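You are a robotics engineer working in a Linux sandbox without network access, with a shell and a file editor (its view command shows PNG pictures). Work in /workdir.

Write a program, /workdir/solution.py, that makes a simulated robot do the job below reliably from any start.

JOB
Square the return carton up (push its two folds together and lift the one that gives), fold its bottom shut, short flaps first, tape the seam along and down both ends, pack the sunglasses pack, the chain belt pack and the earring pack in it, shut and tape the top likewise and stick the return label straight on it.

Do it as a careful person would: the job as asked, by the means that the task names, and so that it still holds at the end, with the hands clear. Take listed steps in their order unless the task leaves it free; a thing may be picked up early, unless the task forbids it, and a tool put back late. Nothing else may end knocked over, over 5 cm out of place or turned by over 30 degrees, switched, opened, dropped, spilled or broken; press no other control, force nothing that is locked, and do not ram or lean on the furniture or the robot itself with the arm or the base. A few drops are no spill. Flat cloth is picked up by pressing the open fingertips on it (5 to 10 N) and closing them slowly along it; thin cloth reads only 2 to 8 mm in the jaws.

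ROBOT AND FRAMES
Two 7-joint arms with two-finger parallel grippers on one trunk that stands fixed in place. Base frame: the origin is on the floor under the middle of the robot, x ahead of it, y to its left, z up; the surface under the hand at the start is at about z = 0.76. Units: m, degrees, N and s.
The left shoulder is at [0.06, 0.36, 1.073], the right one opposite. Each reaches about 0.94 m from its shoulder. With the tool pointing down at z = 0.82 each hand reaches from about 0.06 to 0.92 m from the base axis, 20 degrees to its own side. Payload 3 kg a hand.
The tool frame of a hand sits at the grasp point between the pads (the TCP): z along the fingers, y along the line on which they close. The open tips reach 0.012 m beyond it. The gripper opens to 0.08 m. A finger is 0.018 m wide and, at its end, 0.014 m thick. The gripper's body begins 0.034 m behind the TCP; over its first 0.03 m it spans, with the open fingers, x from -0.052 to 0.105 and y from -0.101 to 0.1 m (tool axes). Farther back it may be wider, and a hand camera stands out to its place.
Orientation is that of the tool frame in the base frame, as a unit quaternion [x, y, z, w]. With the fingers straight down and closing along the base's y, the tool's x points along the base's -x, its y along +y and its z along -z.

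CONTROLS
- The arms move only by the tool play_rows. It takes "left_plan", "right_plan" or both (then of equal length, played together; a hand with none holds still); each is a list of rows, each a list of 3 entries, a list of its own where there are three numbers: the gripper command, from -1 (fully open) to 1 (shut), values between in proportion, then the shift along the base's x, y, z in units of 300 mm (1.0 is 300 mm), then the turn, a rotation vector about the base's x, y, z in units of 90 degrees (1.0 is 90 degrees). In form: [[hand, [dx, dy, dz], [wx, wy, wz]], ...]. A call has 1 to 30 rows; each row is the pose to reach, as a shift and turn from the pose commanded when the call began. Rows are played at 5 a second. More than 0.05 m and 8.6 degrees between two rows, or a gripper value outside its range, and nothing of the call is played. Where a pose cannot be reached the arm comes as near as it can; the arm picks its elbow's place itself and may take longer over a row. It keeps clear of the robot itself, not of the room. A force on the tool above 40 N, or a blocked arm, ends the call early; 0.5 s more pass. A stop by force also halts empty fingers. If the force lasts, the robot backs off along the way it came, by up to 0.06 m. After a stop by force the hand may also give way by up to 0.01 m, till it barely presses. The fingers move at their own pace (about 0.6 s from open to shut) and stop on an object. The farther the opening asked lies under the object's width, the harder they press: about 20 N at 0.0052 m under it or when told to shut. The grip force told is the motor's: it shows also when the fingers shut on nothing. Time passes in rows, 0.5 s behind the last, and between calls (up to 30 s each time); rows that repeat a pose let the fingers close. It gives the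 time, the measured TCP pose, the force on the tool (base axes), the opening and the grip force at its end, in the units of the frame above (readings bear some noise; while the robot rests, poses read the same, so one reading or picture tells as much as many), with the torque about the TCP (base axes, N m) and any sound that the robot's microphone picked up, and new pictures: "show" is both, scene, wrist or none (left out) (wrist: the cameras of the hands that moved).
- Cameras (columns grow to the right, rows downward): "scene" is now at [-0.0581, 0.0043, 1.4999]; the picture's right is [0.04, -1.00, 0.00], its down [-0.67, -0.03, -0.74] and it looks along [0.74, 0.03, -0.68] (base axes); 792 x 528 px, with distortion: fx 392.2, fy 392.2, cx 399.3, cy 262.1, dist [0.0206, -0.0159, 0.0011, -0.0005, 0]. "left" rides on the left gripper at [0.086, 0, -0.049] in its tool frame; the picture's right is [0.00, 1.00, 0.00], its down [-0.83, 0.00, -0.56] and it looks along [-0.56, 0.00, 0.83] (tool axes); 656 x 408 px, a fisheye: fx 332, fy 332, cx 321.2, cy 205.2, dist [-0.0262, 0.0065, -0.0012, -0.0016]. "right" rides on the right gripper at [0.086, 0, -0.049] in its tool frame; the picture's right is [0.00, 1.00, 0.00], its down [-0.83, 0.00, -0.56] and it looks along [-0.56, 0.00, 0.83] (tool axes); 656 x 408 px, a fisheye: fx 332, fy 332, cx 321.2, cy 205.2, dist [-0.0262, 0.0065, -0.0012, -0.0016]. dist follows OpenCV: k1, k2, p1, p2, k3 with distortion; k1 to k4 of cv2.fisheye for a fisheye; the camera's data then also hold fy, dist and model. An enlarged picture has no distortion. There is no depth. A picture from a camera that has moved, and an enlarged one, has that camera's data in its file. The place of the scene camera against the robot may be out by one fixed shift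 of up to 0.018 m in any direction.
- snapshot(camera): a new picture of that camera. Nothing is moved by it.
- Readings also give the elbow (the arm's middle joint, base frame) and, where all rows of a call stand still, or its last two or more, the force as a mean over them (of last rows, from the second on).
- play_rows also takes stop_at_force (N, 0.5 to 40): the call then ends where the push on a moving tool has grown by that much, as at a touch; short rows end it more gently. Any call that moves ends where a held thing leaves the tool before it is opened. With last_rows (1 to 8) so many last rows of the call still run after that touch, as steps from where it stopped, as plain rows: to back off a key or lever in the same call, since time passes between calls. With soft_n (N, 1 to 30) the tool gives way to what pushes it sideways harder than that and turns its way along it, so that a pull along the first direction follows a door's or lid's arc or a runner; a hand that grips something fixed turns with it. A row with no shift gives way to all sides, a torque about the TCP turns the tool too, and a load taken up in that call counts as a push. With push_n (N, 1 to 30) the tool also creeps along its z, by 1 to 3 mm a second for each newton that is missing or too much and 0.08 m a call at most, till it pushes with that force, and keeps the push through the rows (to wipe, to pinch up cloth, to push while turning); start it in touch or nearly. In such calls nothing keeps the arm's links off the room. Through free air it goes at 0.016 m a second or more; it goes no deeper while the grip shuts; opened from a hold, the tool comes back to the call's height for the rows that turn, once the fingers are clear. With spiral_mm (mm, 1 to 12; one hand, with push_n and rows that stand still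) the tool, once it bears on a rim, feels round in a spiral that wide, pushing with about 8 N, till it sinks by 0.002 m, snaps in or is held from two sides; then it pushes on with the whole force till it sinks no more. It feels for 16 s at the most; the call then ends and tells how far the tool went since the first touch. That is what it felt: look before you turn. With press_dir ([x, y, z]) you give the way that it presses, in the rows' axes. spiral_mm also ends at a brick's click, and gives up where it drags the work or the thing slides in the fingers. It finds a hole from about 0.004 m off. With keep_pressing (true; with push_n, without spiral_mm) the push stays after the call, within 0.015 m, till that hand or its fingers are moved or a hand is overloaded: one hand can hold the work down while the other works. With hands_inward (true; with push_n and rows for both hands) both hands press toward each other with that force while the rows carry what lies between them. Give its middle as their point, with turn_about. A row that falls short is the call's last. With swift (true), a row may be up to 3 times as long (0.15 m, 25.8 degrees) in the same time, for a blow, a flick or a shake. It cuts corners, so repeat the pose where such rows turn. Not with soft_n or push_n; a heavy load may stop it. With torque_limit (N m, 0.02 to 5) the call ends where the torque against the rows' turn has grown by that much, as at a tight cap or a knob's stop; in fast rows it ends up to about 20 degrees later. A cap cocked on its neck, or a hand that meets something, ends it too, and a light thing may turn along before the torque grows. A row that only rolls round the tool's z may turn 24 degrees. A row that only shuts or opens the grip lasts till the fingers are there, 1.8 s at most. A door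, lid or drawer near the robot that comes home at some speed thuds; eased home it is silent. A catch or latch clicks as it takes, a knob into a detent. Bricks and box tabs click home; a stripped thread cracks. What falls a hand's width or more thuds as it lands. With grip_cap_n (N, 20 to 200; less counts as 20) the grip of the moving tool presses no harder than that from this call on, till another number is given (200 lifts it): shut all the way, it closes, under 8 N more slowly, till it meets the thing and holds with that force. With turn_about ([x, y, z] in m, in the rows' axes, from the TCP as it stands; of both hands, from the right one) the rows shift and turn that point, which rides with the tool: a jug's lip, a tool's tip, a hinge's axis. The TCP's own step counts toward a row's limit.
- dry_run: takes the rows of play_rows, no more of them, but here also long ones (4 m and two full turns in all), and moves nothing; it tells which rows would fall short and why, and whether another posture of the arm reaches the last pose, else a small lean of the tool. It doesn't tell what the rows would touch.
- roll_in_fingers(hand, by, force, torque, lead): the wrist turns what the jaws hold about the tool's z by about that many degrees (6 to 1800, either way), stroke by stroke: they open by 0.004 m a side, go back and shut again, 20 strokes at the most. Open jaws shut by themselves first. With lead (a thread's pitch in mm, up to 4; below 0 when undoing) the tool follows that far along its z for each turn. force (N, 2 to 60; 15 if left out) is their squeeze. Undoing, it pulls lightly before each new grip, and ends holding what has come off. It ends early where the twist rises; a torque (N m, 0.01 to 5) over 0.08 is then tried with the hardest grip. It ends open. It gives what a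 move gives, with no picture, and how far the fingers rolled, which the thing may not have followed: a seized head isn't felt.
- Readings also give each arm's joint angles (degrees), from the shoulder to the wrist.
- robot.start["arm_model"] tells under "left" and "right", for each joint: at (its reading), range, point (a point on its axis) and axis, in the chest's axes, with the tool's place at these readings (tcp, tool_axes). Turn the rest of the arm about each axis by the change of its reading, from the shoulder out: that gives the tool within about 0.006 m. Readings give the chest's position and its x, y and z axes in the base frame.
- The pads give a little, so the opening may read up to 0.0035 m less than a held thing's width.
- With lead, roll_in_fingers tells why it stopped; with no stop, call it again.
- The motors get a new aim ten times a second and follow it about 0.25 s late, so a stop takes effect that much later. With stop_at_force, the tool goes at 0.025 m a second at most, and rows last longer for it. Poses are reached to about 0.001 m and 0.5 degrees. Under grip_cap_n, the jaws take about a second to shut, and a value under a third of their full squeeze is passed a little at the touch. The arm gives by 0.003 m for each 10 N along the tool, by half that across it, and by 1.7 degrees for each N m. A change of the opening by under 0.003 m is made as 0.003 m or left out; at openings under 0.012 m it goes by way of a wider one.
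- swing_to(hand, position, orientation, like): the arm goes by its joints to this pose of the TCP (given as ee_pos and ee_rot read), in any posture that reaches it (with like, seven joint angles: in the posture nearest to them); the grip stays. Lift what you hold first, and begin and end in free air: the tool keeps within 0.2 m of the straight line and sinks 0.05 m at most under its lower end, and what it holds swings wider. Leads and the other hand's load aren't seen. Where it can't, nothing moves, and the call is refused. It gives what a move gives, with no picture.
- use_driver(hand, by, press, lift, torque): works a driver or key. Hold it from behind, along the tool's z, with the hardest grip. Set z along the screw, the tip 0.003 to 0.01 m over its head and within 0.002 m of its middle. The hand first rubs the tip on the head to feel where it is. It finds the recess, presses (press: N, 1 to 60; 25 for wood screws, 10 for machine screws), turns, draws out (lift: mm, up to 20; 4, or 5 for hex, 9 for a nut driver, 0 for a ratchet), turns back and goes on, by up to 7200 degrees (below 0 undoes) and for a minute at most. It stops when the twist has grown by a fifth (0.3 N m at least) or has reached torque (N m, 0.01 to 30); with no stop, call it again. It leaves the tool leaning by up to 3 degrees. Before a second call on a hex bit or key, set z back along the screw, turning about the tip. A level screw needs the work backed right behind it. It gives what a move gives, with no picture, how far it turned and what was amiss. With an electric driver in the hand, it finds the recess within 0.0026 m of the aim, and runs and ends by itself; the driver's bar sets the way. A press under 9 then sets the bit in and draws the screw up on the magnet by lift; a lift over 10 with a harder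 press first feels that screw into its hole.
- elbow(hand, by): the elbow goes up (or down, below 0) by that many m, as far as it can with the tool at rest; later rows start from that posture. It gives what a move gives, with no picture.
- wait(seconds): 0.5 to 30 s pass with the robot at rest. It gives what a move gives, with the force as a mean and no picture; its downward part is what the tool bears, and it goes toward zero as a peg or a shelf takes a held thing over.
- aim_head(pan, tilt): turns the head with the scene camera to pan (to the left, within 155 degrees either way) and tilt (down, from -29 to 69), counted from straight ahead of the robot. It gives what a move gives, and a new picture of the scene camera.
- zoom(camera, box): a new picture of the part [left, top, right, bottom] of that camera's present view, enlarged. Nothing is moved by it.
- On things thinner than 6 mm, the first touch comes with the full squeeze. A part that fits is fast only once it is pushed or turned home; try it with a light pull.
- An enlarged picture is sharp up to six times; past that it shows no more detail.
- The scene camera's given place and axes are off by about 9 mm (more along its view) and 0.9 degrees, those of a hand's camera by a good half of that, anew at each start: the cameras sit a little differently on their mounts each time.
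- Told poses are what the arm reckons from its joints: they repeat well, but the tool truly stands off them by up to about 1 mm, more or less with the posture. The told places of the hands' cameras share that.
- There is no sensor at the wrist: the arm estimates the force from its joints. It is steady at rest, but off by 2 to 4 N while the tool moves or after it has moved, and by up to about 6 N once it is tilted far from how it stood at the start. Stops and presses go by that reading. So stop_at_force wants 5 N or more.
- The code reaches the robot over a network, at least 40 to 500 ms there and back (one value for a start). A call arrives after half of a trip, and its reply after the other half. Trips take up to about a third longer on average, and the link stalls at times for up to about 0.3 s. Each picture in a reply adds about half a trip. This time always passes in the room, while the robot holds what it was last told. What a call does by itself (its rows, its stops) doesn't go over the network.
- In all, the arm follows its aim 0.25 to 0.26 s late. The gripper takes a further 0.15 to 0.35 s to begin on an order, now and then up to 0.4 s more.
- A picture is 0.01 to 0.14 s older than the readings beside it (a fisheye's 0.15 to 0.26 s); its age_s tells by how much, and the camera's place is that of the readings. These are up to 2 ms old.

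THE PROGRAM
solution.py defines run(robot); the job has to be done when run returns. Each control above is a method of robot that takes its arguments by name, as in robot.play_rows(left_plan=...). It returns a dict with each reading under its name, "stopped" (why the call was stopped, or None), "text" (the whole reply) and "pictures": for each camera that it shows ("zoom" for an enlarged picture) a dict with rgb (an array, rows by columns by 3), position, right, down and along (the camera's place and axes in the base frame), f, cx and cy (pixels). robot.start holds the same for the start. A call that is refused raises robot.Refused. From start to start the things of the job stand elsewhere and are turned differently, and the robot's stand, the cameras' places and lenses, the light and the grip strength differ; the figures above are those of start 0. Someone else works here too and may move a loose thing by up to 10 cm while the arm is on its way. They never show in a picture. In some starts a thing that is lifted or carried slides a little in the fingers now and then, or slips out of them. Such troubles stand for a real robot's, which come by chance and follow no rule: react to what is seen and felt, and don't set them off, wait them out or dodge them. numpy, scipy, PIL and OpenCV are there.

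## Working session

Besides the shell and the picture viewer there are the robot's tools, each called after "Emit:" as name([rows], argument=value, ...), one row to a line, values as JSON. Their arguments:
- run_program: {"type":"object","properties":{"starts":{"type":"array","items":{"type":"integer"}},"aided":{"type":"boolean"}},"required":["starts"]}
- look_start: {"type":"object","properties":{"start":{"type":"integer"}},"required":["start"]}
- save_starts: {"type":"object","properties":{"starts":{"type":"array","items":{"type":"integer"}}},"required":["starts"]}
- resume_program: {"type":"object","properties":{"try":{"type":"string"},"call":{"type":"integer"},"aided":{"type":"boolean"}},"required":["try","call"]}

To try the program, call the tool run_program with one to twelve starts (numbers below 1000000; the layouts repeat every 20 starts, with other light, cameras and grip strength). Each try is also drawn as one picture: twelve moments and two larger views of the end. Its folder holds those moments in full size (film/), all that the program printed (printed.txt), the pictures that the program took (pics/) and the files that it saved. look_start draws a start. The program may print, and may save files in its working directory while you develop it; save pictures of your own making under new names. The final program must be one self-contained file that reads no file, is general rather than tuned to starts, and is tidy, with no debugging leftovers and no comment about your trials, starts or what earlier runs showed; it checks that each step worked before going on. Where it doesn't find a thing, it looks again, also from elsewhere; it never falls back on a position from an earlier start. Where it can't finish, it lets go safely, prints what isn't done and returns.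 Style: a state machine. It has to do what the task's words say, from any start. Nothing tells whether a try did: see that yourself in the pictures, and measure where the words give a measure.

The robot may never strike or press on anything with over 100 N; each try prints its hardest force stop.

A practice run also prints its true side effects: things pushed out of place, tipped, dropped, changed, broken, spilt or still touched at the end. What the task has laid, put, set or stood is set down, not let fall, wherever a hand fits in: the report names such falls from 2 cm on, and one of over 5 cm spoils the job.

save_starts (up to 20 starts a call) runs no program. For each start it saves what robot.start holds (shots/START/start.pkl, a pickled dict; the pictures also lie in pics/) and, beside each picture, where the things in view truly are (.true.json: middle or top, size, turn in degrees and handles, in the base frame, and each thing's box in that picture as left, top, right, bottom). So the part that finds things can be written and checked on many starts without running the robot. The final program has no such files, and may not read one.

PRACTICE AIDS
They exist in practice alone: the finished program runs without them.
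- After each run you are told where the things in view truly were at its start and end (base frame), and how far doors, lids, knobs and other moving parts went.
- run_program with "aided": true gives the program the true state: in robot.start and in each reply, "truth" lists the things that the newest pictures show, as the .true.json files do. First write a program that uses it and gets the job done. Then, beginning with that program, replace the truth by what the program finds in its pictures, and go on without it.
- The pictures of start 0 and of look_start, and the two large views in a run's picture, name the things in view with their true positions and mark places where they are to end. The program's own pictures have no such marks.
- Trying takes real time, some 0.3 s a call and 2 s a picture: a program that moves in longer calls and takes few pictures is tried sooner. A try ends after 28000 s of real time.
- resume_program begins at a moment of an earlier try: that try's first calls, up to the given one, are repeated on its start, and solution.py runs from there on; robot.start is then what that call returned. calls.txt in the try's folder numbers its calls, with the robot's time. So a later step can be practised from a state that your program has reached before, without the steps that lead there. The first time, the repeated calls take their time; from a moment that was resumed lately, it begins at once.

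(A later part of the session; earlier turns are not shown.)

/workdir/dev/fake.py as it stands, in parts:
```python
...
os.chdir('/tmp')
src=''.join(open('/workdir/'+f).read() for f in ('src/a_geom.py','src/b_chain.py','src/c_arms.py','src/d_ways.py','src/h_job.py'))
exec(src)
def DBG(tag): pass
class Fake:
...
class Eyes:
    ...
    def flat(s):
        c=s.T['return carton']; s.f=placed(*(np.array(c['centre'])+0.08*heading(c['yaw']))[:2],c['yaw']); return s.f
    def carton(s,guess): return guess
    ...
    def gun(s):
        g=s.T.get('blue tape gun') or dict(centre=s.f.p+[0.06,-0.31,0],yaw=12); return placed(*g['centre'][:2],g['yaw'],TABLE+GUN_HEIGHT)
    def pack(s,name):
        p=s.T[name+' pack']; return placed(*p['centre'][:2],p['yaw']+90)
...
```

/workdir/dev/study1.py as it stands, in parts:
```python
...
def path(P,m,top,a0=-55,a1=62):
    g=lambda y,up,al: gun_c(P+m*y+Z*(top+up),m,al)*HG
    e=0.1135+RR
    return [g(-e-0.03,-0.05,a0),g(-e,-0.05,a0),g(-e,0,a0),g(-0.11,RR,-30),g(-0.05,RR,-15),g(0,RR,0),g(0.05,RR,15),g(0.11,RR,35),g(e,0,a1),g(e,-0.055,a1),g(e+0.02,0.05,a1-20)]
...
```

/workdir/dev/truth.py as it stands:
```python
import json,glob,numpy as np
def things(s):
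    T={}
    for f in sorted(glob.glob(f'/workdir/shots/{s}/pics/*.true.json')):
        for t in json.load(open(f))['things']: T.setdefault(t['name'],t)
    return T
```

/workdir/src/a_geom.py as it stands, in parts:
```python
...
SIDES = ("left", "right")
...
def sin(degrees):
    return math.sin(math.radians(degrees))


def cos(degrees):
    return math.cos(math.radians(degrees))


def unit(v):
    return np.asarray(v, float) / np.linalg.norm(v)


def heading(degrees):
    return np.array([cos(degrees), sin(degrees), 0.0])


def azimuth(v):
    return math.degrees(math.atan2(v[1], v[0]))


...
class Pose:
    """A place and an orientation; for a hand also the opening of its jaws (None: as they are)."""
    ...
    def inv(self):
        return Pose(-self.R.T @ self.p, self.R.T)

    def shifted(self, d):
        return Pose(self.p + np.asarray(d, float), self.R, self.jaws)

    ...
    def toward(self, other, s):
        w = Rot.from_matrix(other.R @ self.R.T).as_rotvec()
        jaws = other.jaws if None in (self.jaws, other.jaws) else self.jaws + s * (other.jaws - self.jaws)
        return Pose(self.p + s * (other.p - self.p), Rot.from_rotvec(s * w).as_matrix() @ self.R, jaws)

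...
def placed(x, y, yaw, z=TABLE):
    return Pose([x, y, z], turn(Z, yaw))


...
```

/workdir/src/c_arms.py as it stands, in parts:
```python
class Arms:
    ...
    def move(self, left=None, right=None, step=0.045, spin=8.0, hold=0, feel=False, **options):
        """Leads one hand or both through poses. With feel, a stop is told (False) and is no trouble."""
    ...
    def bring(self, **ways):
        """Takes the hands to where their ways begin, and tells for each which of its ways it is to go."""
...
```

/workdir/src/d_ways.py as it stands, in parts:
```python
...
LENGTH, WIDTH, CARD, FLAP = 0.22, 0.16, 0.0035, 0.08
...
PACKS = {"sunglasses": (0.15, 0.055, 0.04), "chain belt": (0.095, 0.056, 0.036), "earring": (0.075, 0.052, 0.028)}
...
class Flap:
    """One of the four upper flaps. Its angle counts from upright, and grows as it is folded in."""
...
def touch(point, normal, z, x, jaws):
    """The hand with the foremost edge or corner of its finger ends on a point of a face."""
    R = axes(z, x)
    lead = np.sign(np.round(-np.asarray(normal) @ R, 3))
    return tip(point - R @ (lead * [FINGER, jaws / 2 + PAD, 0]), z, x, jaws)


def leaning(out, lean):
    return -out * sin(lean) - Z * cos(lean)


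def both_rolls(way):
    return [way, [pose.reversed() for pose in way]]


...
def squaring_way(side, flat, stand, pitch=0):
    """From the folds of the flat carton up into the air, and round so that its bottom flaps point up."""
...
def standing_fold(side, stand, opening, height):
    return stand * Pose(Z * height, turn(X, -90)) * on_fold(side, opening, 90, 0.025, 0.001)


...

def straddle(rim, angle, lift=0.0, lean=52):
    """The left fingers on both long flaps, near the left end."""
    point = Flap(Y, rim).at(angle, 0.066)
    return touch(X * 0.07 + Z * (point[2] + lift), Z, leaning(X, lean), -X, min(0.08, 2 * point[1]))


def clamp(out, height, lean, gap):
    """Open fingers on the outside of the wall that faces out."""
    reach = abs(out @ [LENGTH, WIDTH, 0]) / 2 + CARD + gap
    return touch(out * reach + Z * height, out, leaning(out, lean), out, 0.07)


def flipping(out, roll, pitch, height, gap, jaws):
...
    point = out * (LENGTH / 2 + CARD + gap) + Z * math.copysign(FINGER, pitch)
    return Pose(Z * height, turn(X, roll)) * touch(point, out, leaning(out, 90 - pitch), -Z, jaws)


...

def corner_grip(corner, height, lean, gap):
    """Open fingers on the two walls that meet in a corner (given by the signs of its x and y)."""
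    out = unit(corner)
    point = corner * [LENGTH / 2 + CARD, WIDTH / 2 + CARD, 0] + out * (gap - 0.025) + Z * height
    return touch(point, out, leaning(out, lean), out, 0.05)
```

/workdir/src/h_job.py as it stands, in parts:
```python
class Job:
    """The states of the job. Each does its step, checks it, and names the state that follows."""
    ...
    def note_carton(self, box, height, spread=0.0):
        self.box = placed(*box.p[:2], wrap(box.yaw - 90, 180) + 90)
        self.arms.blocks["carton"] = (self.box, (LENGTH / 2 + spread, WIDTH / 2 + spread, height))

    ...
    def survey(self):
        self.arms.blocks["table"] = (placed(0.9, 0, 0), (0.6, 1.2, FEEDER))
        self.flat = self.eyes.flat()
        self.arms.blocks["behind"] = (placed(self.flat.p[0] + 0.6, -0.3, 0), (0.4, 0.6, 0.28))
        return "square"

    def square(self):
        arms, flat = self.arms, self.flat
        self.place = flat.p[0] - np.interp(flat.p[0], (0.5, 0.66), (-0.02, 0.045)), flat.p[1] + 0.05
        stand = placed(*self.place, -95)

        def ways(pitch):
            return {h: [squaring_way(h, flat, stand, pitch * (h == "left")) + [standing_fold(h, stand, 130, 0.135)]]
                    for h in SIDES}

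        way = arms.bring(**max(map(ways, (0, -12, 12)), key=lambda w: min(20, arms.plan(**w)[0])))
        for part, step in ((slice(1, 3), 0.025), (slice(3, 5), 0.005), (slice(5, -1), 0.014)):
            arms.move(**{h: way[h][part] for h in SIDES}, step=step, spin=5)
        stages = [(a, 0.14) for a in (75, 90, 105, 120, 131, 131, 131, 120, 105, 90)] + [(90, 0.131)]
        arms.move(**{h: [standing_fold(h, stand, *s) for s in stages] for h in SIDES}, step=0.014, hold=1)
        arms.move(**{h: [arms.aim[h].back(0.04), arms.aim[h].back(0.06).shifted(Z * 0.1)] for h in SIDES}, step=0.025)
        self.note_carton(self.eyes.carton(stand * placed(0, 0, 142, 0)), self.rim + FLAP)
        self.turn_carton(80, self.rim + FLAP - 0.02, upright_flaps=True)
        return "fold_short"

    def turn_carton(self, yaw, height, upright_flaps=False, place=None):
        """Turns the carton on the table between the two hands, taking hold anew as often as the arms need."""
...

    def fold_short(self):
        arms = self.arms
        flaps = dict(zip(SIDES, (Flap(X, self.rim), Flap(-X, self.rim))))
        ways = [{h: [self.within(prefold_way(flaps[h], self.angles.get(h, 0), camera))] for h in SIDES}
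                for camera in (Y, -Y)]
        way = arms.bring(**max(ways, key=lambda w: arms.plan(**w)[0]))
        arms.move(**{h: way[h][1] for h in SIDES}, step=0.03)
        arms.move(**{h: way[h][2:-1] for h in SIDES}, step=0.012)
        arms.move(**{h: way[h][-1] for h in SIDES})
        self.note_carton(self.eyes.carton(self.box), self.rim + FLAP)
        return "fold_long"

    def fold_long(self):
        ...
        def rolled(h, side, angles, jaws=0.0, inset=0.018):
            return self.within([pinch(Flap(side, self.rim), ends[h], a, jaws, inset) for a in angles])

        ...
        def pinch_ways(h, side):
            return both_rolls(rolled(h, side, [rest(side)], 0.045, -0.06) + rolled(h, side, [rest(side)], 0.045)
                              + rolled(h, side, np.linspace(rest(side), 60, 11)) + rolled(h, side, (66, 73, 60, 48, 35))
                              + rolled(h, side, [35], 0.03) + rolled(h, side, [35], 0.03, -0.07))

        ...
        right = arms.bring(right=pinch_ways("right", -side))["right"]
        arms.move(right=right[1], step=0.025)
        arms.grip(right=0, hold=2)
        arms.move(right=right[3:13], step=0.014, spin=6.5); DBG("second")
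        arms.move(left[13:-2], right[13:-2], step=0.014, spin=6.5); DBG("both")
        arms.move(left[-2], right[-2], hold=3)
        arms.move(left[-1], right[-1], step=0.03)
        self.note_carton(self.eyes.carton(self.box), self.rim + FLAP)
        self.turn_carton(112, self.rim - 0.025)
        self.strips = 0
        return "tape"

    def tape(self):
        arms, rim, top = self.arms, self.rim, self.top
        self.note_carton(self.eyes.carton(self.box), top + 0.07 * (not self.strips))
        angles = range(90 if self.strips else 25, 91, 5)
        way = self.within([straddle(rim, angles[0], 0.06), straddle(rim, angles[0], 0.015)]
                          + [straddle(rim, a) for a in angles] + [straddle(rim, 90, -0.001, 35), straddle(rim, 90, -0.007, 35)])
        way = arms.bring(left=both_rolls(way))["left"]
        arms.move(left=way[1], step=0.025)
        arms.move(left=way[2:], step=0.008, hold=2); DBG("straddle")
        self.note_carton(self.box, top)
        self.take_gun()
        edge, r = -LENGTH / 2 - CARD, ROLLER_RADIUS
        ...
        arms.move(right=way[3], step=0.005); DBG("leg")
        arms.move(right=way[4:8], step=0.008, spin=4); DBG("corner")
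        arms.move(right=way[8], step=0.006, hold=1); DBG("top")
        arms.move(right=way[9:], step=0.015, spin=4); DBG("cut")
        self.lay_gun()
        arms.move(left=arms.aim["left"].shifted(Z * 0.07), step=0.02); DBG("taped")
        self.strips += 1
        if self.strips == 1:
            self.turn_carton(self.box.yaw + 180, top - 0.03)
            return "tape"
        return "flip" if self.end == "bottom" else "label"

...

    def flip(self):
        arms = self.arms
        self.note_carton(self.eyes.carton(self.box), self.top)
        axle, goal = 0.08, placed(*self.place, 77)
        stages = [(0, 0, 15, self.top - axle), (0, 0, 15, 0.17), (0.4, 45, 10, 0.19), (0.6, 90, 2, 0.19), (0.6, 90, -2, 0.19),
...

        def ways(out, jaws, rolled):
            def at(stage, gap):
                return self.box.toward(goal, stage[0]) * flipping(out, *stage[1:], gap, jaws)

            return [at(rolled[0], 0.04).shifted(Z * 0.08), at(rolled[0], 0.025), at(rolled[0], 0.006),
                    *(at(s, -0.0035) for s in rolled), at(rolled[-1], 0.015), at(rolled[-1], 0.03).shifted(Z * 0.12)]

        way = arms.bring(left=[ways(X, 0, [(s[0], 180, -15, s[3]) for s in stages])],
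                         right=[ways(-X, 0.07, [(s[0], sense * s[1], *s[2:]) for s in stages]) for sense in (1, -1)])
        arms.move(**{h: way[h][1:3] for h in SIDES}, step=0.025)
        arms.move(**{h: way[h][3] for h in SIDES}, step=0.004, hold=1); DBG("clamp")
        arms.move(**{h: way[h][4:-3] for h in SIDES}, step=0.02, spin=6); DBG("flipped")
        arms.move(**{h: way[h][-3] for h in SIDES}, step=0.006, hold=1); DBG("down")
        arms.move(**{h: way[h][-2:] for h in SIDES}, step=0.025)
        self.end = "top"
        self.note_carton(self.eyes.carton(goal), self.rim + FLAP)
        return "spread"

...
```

```bash
cd /workdir; python3 - <<'E'
p='src/d_ways.py'; s=open(p).read()
a=s.index("def straddle("); b=s.index("def flipping(")
s=s[:a]+'''def straddle(rim, angle, lift=0.0, lean=52):
    """The left fingers on both long flaps near the left end: on their edges while they stand steep, then on their faces."""
    edge = Flap(Y, rim).at(angle, FLAP)
    half = np.clip(edge[1] - 0.005, 0.014, 0.04)
    height = min(edge[2], rim + CARD + ((WIDTH / 2 - half) * cos(angle) + CARD) / sin(angle))
    return touch(X * 0.07 + Z * (height + lift), Z, leaning(X, lean), -X, 2 * half)


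def corner_grip(corner, height, lean, gap):
    """Open fingers on the two walls that meet in a corner (given by the signs of its x and y)."""
    out = unit(corner)
    point = corner * [LENGTH / 2 + CARD, WIDTH / 2 + CARD, 0] + out * (gap - 0.025) + Z * height
    return touch(point, out, leaning(out, lean), out, 0.05)


'''+s[b:]
s=s[:s.rindex("\n\ndef corner_grip")]
s=s.replace('''def flipping(out, roll, pitch, height, gap, jaws):
    """The finger ends on an end wall of the carton as it rolls about a level axle at this height."""''','''def end_grip(out, roll, pitch, height, gap, jaws):
    """The finger ends on an end wall, rolled about a level axle at this height. They grip up to a pitch of 15 degrees."""''')
open(p,'w').write(s)
p='src/h_job.py'; s=open(p).read()
s=s.replace("flipping(","end_grip(")
s=s.replace('''        stages = [(a, 0.14) for a in (75, 90, 105, 120, 131, 131, 131, 120, 105, 90)] + [(90, 0.131)]
        arms.move(**{h: [standing_fold(h, stand, *s) for s in stages] for h in SIDES}, step=0.014, hold=1)
''','''        stages = [(stand, a, 0.14) for a in (75, 90, 105, 120, 131, 131, 131, 120, 105, 90)]
        stages += [(stand.toward(goal, s), 90, 0.14) for s in (0.25, 0.5, 0.75, 1)] + [(goal, 90, 0.131)]
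        arms.move(**{h: [standing_fold(h, *s) for s in stages] for h in SIDES}, step=0.014, hold=1)
''')
s=s.replace("        stand = placed(*self.place, -95)\n","        stand, goal = placed(*self.place, -95), placed(*self.place, -68)\n")
s=s.replace('''+ [standing_fold(h, stand, 130, 0.135)]]
                    for h in SIDES}''','''
                        + [standing_fold(h, stand, 130, 0.135), standing_fold(h, goal, 90, 0.13)]] for h in SIDES}''').replace('''"left")) 
''','''"left"))
''')
s=s.replace("(slice(5, -1), 0.014)","(slice(5, -2), 0.014)")
a=s.index("        self.note_carton(self.eyes.carton(stand * placed"); b=s.index("    def fold_short(self)")
s=s[:a]+'''        self.note_carton(self.eyes.carton(goal * placed(0, 0, 142, 0)), self.rim + FLAP)
        return "fold_short"

    def carry(self, ways, goal):
        """Both hands close in on the carton, move it and leave it. A way has three poses before the hold and two after."""
        arms, size = self.arms, self.arms.blocks["carton"][1]
        way = arms.bring(**ways)
        arms.move(**{h: way[h][1:3] for h in SIDES}, step=0.025)
        arms.move(**{h: way[h][3] for h in SIDES}, step=0.004, hold=1); DBG("clamp")
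        arms.move(**{h: way[h][4:-3] for h in SIDES}, step=0.02, spin=6); DBG("carried")
        arms.move(**{h: way[h][-3] for h in SIDES}, step=0.006, hold=1)
        arms.move(**{h: way[h][-2:] for h in SIDES}, step=0.025)
        self.note_carton(goal, size[2], size[0] - LENGTH / 2)

    def end_way(self, out, jaws, goal, stages):
        """A hand on an end wall; each stage tells the share of the way to the goal, and roll, pitch and height."""
        def at(stage, gap):
            return self.box.toward(goal, stage[0]) * end_grip(out, *stage[1:], gap, jaws)

        return [at(stages[0], 0.04).shifted(Z * 0.08), at(stages[0], 0.025), at(stages[0], 0.006),
                *(at(s, -0.0035) for s in stages), at(stages[-1], 0.015), at(stages[-1], 0.03).shifted(Z * 0.12)]

    def align(self, yaw):
        """Slides the carton back to the work place, turned to this heading."""
        goal = placed(*self.place, yaw)
        stages = [(s, 180, -15, self.rim - 0.024) for s in (0, 0.2, 0.4, 0.6, 0.8, 0.95, 1)]
        self.carry({h: [self.end_way(out, 0.07, goal, stages)] for h, out in zip(SIDES, (X, -X))}, goal)

    def turn_round(self):
        """Turns the shut carton by half a turn, by one pair of corners and then by the other."""
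        for corner, yaw in ((X - Y, 197), (X + Y, 112)):
            goal = placed(*self.place, yaw)

            def on(h, share, gap):
                frame = self.box.toward(goal, share)
                lean = 20 if h == "left" else np.interp(azimuth(frame.R @ corner), (112, 138), (20, 0))
                return frame * corner_grip(corner if h == "left" else -corner, self.top - 0.025, lean, gap)

            self.carry({h: both_rolls([on(h, 0, 0.035).shifted(Z * 0.07), on(h, 0, 0.035), on(h, 0, 0.008),
                                       *(on(h, s, -0.004) for s in np.linspace(0, 1, 17)), on(h, 1, 0.02),
                                       on(h, 1, 0.03).shifted(Z * 0.07)]) for h in SIDES}, goal)

'''+s[b:]
s=s.replace("rolled(h, side, (66, 73, 60, 48, 35))","rolled(h, side, (66, 72, 76, 76, 76, 60, 48, 35))")
s=s.replace("        self.turn_carton(112, self.rim - 0.025)\n","        self.align(112)\n")
s=s.replace("            self.turn_carton(self.box.yaw + 180, top - 0.03)\n","            self.turn_round()\n")
s=s.replace("angles = range(90 if self.strips else 25, 91, 5)","angles = [90] if self.strips else [*np.arange(22, 50, 2.5), *range(50, 91, 5)]")
a=s.index("    def flip(self):"); b=s.index('        self.end = "top"')
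s=s[:a]+'''    def flip(self):
        self.note_carton(self.eyes.carton(self.box), self.top)
        axle, goal = 0.08, placed(*self.place, 77)
        stages = [(0, 0, 15, self.top - axle), (0, 0, 15, 0.17), (0.4, 45, 10, 0.19), (0.6, 90, 2, 0.19), (0.6, 90, -2, 0.19),
                  (0.8, 135, -10, 0.19), (1, 189, -15, 0.16), (1, 189, -15, axle + 0.015), (1, 187, -15, axle)]
        self.carry({"left": [self.end_way(X, 0, goal, [(s[0], 180, -15, s[3]) for s in stages])],
                    "right": [self.end_way(-X, 0.07, goal, [(s[0], sense * s[1], *s[2:]) for s in stages])
                              for sense in (1, -1)]}, goal)
'''+s[b:]
open(p,'w').write(s)
E
sed -n 30,52p src/h_job.py; export OMP_NUM_THREADS=1; python3 dev/fake.py 2>&1 | cut -c1-130
```

```text
    def park(self, *hands):
        self.arms.bring(**{h: [[Pose([0.4, 0.45 if h == "left" else -0.55, 1.17], axes(-Z, -X))]] for h in hands})

    def survey(self):
        self.arms.blocks["table"] = (placed(0.9, 0, 0), (0.6, 1.2, FEEDER))
        self.flat = self.eyes.flat()
        self.arms.blocks["behind"] = (placed(self.flat.p[0] + 0.6, -0.3, 0), (0.4, 0.6, 0.28))
        return "square"

    def square(self):
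        arms, flat = self.arms, self.flat
        self.place = flat.p[0] - np.interp(flat.p[0], (0.5, 0.66), (-0.02, 0.045)), flat.p[1] + 0.05
        stand, goal = placed(*self.place, -95), placed(*self.place, -68)

        def ways(pitch):
            return {h: [squaring_way(h, flat, stand, pitch * (h == "left"))
                        + [standing_fold(h, stand, 130, 0.135), standing_fold(h, goal, 90, 0.13)]] for h in SIDES}

        way = arms.bring(**max(map(ways, (0, -12, 12)), key=lambda w: min(20, arms.plan(**w)[0])))
        for part, step in ((slice(1, 3), 0.025), (slice(3, 5), 0.005), (slice(5, -2), 0.014)):
            arms.move(**{h: way[h][part] for h in SIDES}, step=step, spin=5)
        stages = [(stand, a, 0.14) for a in (75, 90, 105, 120, 131, 131, 131, 120, 105, 90)]
        stages += [(stand.toward(goal, s), 90, 0.14) for s in (0.25, 0.5, 0.75, 1)] + [(goal, 90, 0.131)]
 0 t=767 n=318 cpu=13  sunglasses left 24;chain belt left 42;earring left 29;
 1 t=773 n=321 cpu=13 tapet 11r6 | tapet 11r6 sunglasses right 34;chain belt left 40;earring left 36;
 2 t=767 n=319 cpu=12 tapeb 12lJ sunglasses left 23;chain belt right 39;earring left 30;
 3 t=794 n=331 cpu=13 squareb 10l6 | tapeb 0lJ | tapeb 7lJ | tapet 9rJ sunglasses right 38;chain belt right 37;earring right 36;
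 4 t=775 n=321 cpu=12 tapeb 8lJ | tapet 8l6 sunglasses right 30;chain belt right 33;earring right 33;
 5 t=793 n=328 cpu=12 tapeb 11l6 | tapet 11l6 | tapet 9l6 sunglasses left 33;chain belt right 35;earring right 35;
 6 t=806 n=336 cpu=12 tapeb 5lJ | tapet 8l6 sunglasses right 30;chain belt left 36;earring right 37;
 7 t=801 n=331 cpu=12  sunglasses left 24;chain belt left 38;earring left 31;
 8 t=752 n=312 cpu=12 tapeb 5lb | tapeb 2l6 | tapet 7lJ | tapet 10l6 sunglasses right 42;chain belt right 37;earring right 43;
 9 t=819 n=340 cpu=12 tapet 9l6 sunglasses left 31;chain belt left 47;earring right 35;
10 t=763 n=316 cpu=12  sunglasses left 22;chain belt right 41;earring right 33;
11 t=780 n=325 cpu=13 tapet 9arms sunglasses right 30;chain belt right 34;earring right 45;
12 t=770 n=316 cpu=11  sunglasses left 25;chain belt left 46;earring left 30;
13 t=806 n=331 cpu=12 tapeb 10lJ | tapeb 11lJ | tapet 8r6 | tapet 8r6 sunglasses right 32;chain belt left 33;earring right 42;
14 t=766 n=314 cpu=13  sunglasses left 23;chain belt left 43;earring left 30;
15 t=776 n=317 cpu=14  sunglasses left 27;chain belt left 43;earring left 33;
16 t=825 n=343 cpu=12 tapeb 7lJ | tapet 8l6 sunglasses right 35;chain belt left 40;earring left 30;
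17 t=774 n=321 cpu=12  sunglasses right 29;chain belt right 48;earring right 35;
18 t=798 n=330 cpu=13 tapeb 8lJ sunglasses right 35;chain belt right 30;earring right 35;
19 t=751 n=312 cpu=13  sunglasses right 28;chain belt right 51;earring right 38;
```

```bash
cd /workdir; cat > dev/study16.py <<'E'
import sys; sys.path.insert(0,'/workdir/dev')
from fake import *
import fake
OUTLINE=np.array([[x,y,z] for x in (-0.02,0.02) for y in np.linspace(-0.103,0.103,9) for z in (-0.034,)]+[[x,y,0.012] for x in (-.009,.009) for y in (-0.055,0.055)]+[[0.1,0,-0.05],[-0.052,0,-0.05]])
def dist(points,blocks):
    out=[]
    for pose,size in blocks:
        local=pose.inv()*points; o=np.c_[np.abs(local[:,:2]),local[:,2]]-size
        out.append((np.linalg.norm(np.maximum(o,0),axis=1)+np.minimum(o.max(1),0)).min())
    return np.array(out)
for n in range(20):
    fake.N=n; R=Fake(n); job=Job(R); job.survey(); flat=job.flat; E=job.eyes
    blocks=[(E.pack(k),np.array(s)*[.5,.5,1]) for k,s in PACKS.items()]
    g=E.gun(); g=placed(*g.p[:2],g.yaw)
    blocks+=[(g*placed(0.031,0.008,0,0),(0.053,0.053,0.058)),(g*placed(-0.09,-0.0175,0,0),(0.065,0.012,0.046)),(g*placed(0.11,-0.035,0,0),(0.04,0.03,0.058))]
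    rim=np.array([[x,y,0.005] for x in np.linspace(-.19,.19,9) for y in np.linspace(-.131,.131,7)])
    hands=np.concatenate([squaring_way(h,Pose([0,0,0]),Pose([0,0,0]))[2]*OUTLINE for h in SIDES])
    d0=dist(flat*hands,blocks); far0=(flat*rim)[:,0].max()
    best=(-9,)
    for dx,dy,da in itertools.product(np.arange(-.03,.031,.01),np.arange(-.06,.061,.01),range(-24,25,4)):
        p=placed(flat.p[0]+dx,flat.p[1]+dy,flat.yaw+da)
        if not -112<=p.yaw<=-66 or (p*rim)[:,0].max()>max(far0,flat.p[0]+0.16)+1e-6: continue
        r=min(dist(p*hands,blocks).min(),dist(p*rim,blocks).min())
        best=max(best,(min(r,0.02)-0.05*np.hypot(dx,dy)-0.0001*abs(da),r,dx,dy,da))
    print(n,np.round(flat.p[:2],2),round(flat.yaw),'gun seen' if 'blue tape gun' in E.T else 'NOGUN   ',np.round(d0*1000),np.round(np.array(best[1:4])*1000),best[4])
E
OMP_NUM_THREADS=1 python3 dev/study16.py
```

```text
0 [ 0.69 -0.17] -103 NOGUN    [ -5.  48. 138.  63.  63. 166.] [ 17. -10. -20.] 8
1 [ 0.62 -0.16] -96 NOGUN    [ -5.  52. 116.  32.  53. 141.] [  5. -20. -40.] 8
2 [ 0.64 -0.2 ] -99 gun seen [ 29. 110. 158.  60.  62. 169.] [29.  0.  0.] 0
3 [ 0.48 -0.22] -64 NOGUN    [163.  43. 189. -17.  92.  52.] [ 24. -30.  40.] -4
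4 [ 0.57 -0.25] -93 gun seen [ 42.  30. 140.  37.  67. 146.] [30.  0.  0.] 0
5 [ 0.53 -0.2 ] -77 gun seen [ 65.  13. 135. -22.  37.  76.] [ 21. -10. -10.] -8
6 [ 0.55 -0.28] -75 NOGUN    [102.  75. 198. -21.  52.  56.] [28.  0.  0.] -20
7 [ 0.62 -0.22] -69 NOGUN    [125.  28. 164. -20.  71.  52.] [ 29. -10.   0.] -24
8 [ 0.51 -0.31] -82 gun seen [ 73.  -1. 101.  11.  34. 109.] [20.  0.  0.] -16
9 [ 0.57 -0.22] -69 gun seen [ 75.  -1.  93.  -4. 107.  62.] [ 19. -30.  10.] -24
10 [ 0.68 -0.21] -68 NOGUN    [165.  36. 118. -20.  75.  53.] [ 19. -30. -30.] -20
11 [ 0.6  -0.27] -86 gun seen [ 34.  40. 124.  11.  79. 112.] [ 22. -10.   0.] -4
12 [ 0.68 -0.15] -67 gun seen [ 90.  -1. 139.  -7. 117.  59.] [17. 10. 30.] -16
13 [ 0.59 -0.19] -84 gun seen [ 13.  32. 128. -11.  74.  56.] [ 20. -20. -20.] -20
14 [ 0.68 -0.15] -82 NOGUN    [ 22.  70.  98. -21.  48.  78.] [ 21. -30. -20.] -4
15 [ 0.64 -0.18] -97 NOGUN    [ 25.  40. 133.  37.  54. 145.] [25.  0.  0.] 0
16 [ 0.56 -0.26] -85 NOGUN    [ 59.  19. 146. -14.  49.  90.] [ 20.   0. -10.] -8
17 [ 0.64 -0.28] -114 NOGUN    [ -5.  82. 170.  89.  87. 194.] [ 25. -10.   0.] 20
18 [ 0.6  -0.25] -89 NOGUN    [  1.  82. 148.   5.  47. 108.] [ 22. -20. -10.] 0
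19 [ 0.61 -0.31] -74 NOGUN    [101.   5. 165. -21.  54.  54.] [ 20. -30. -30.] -12
```

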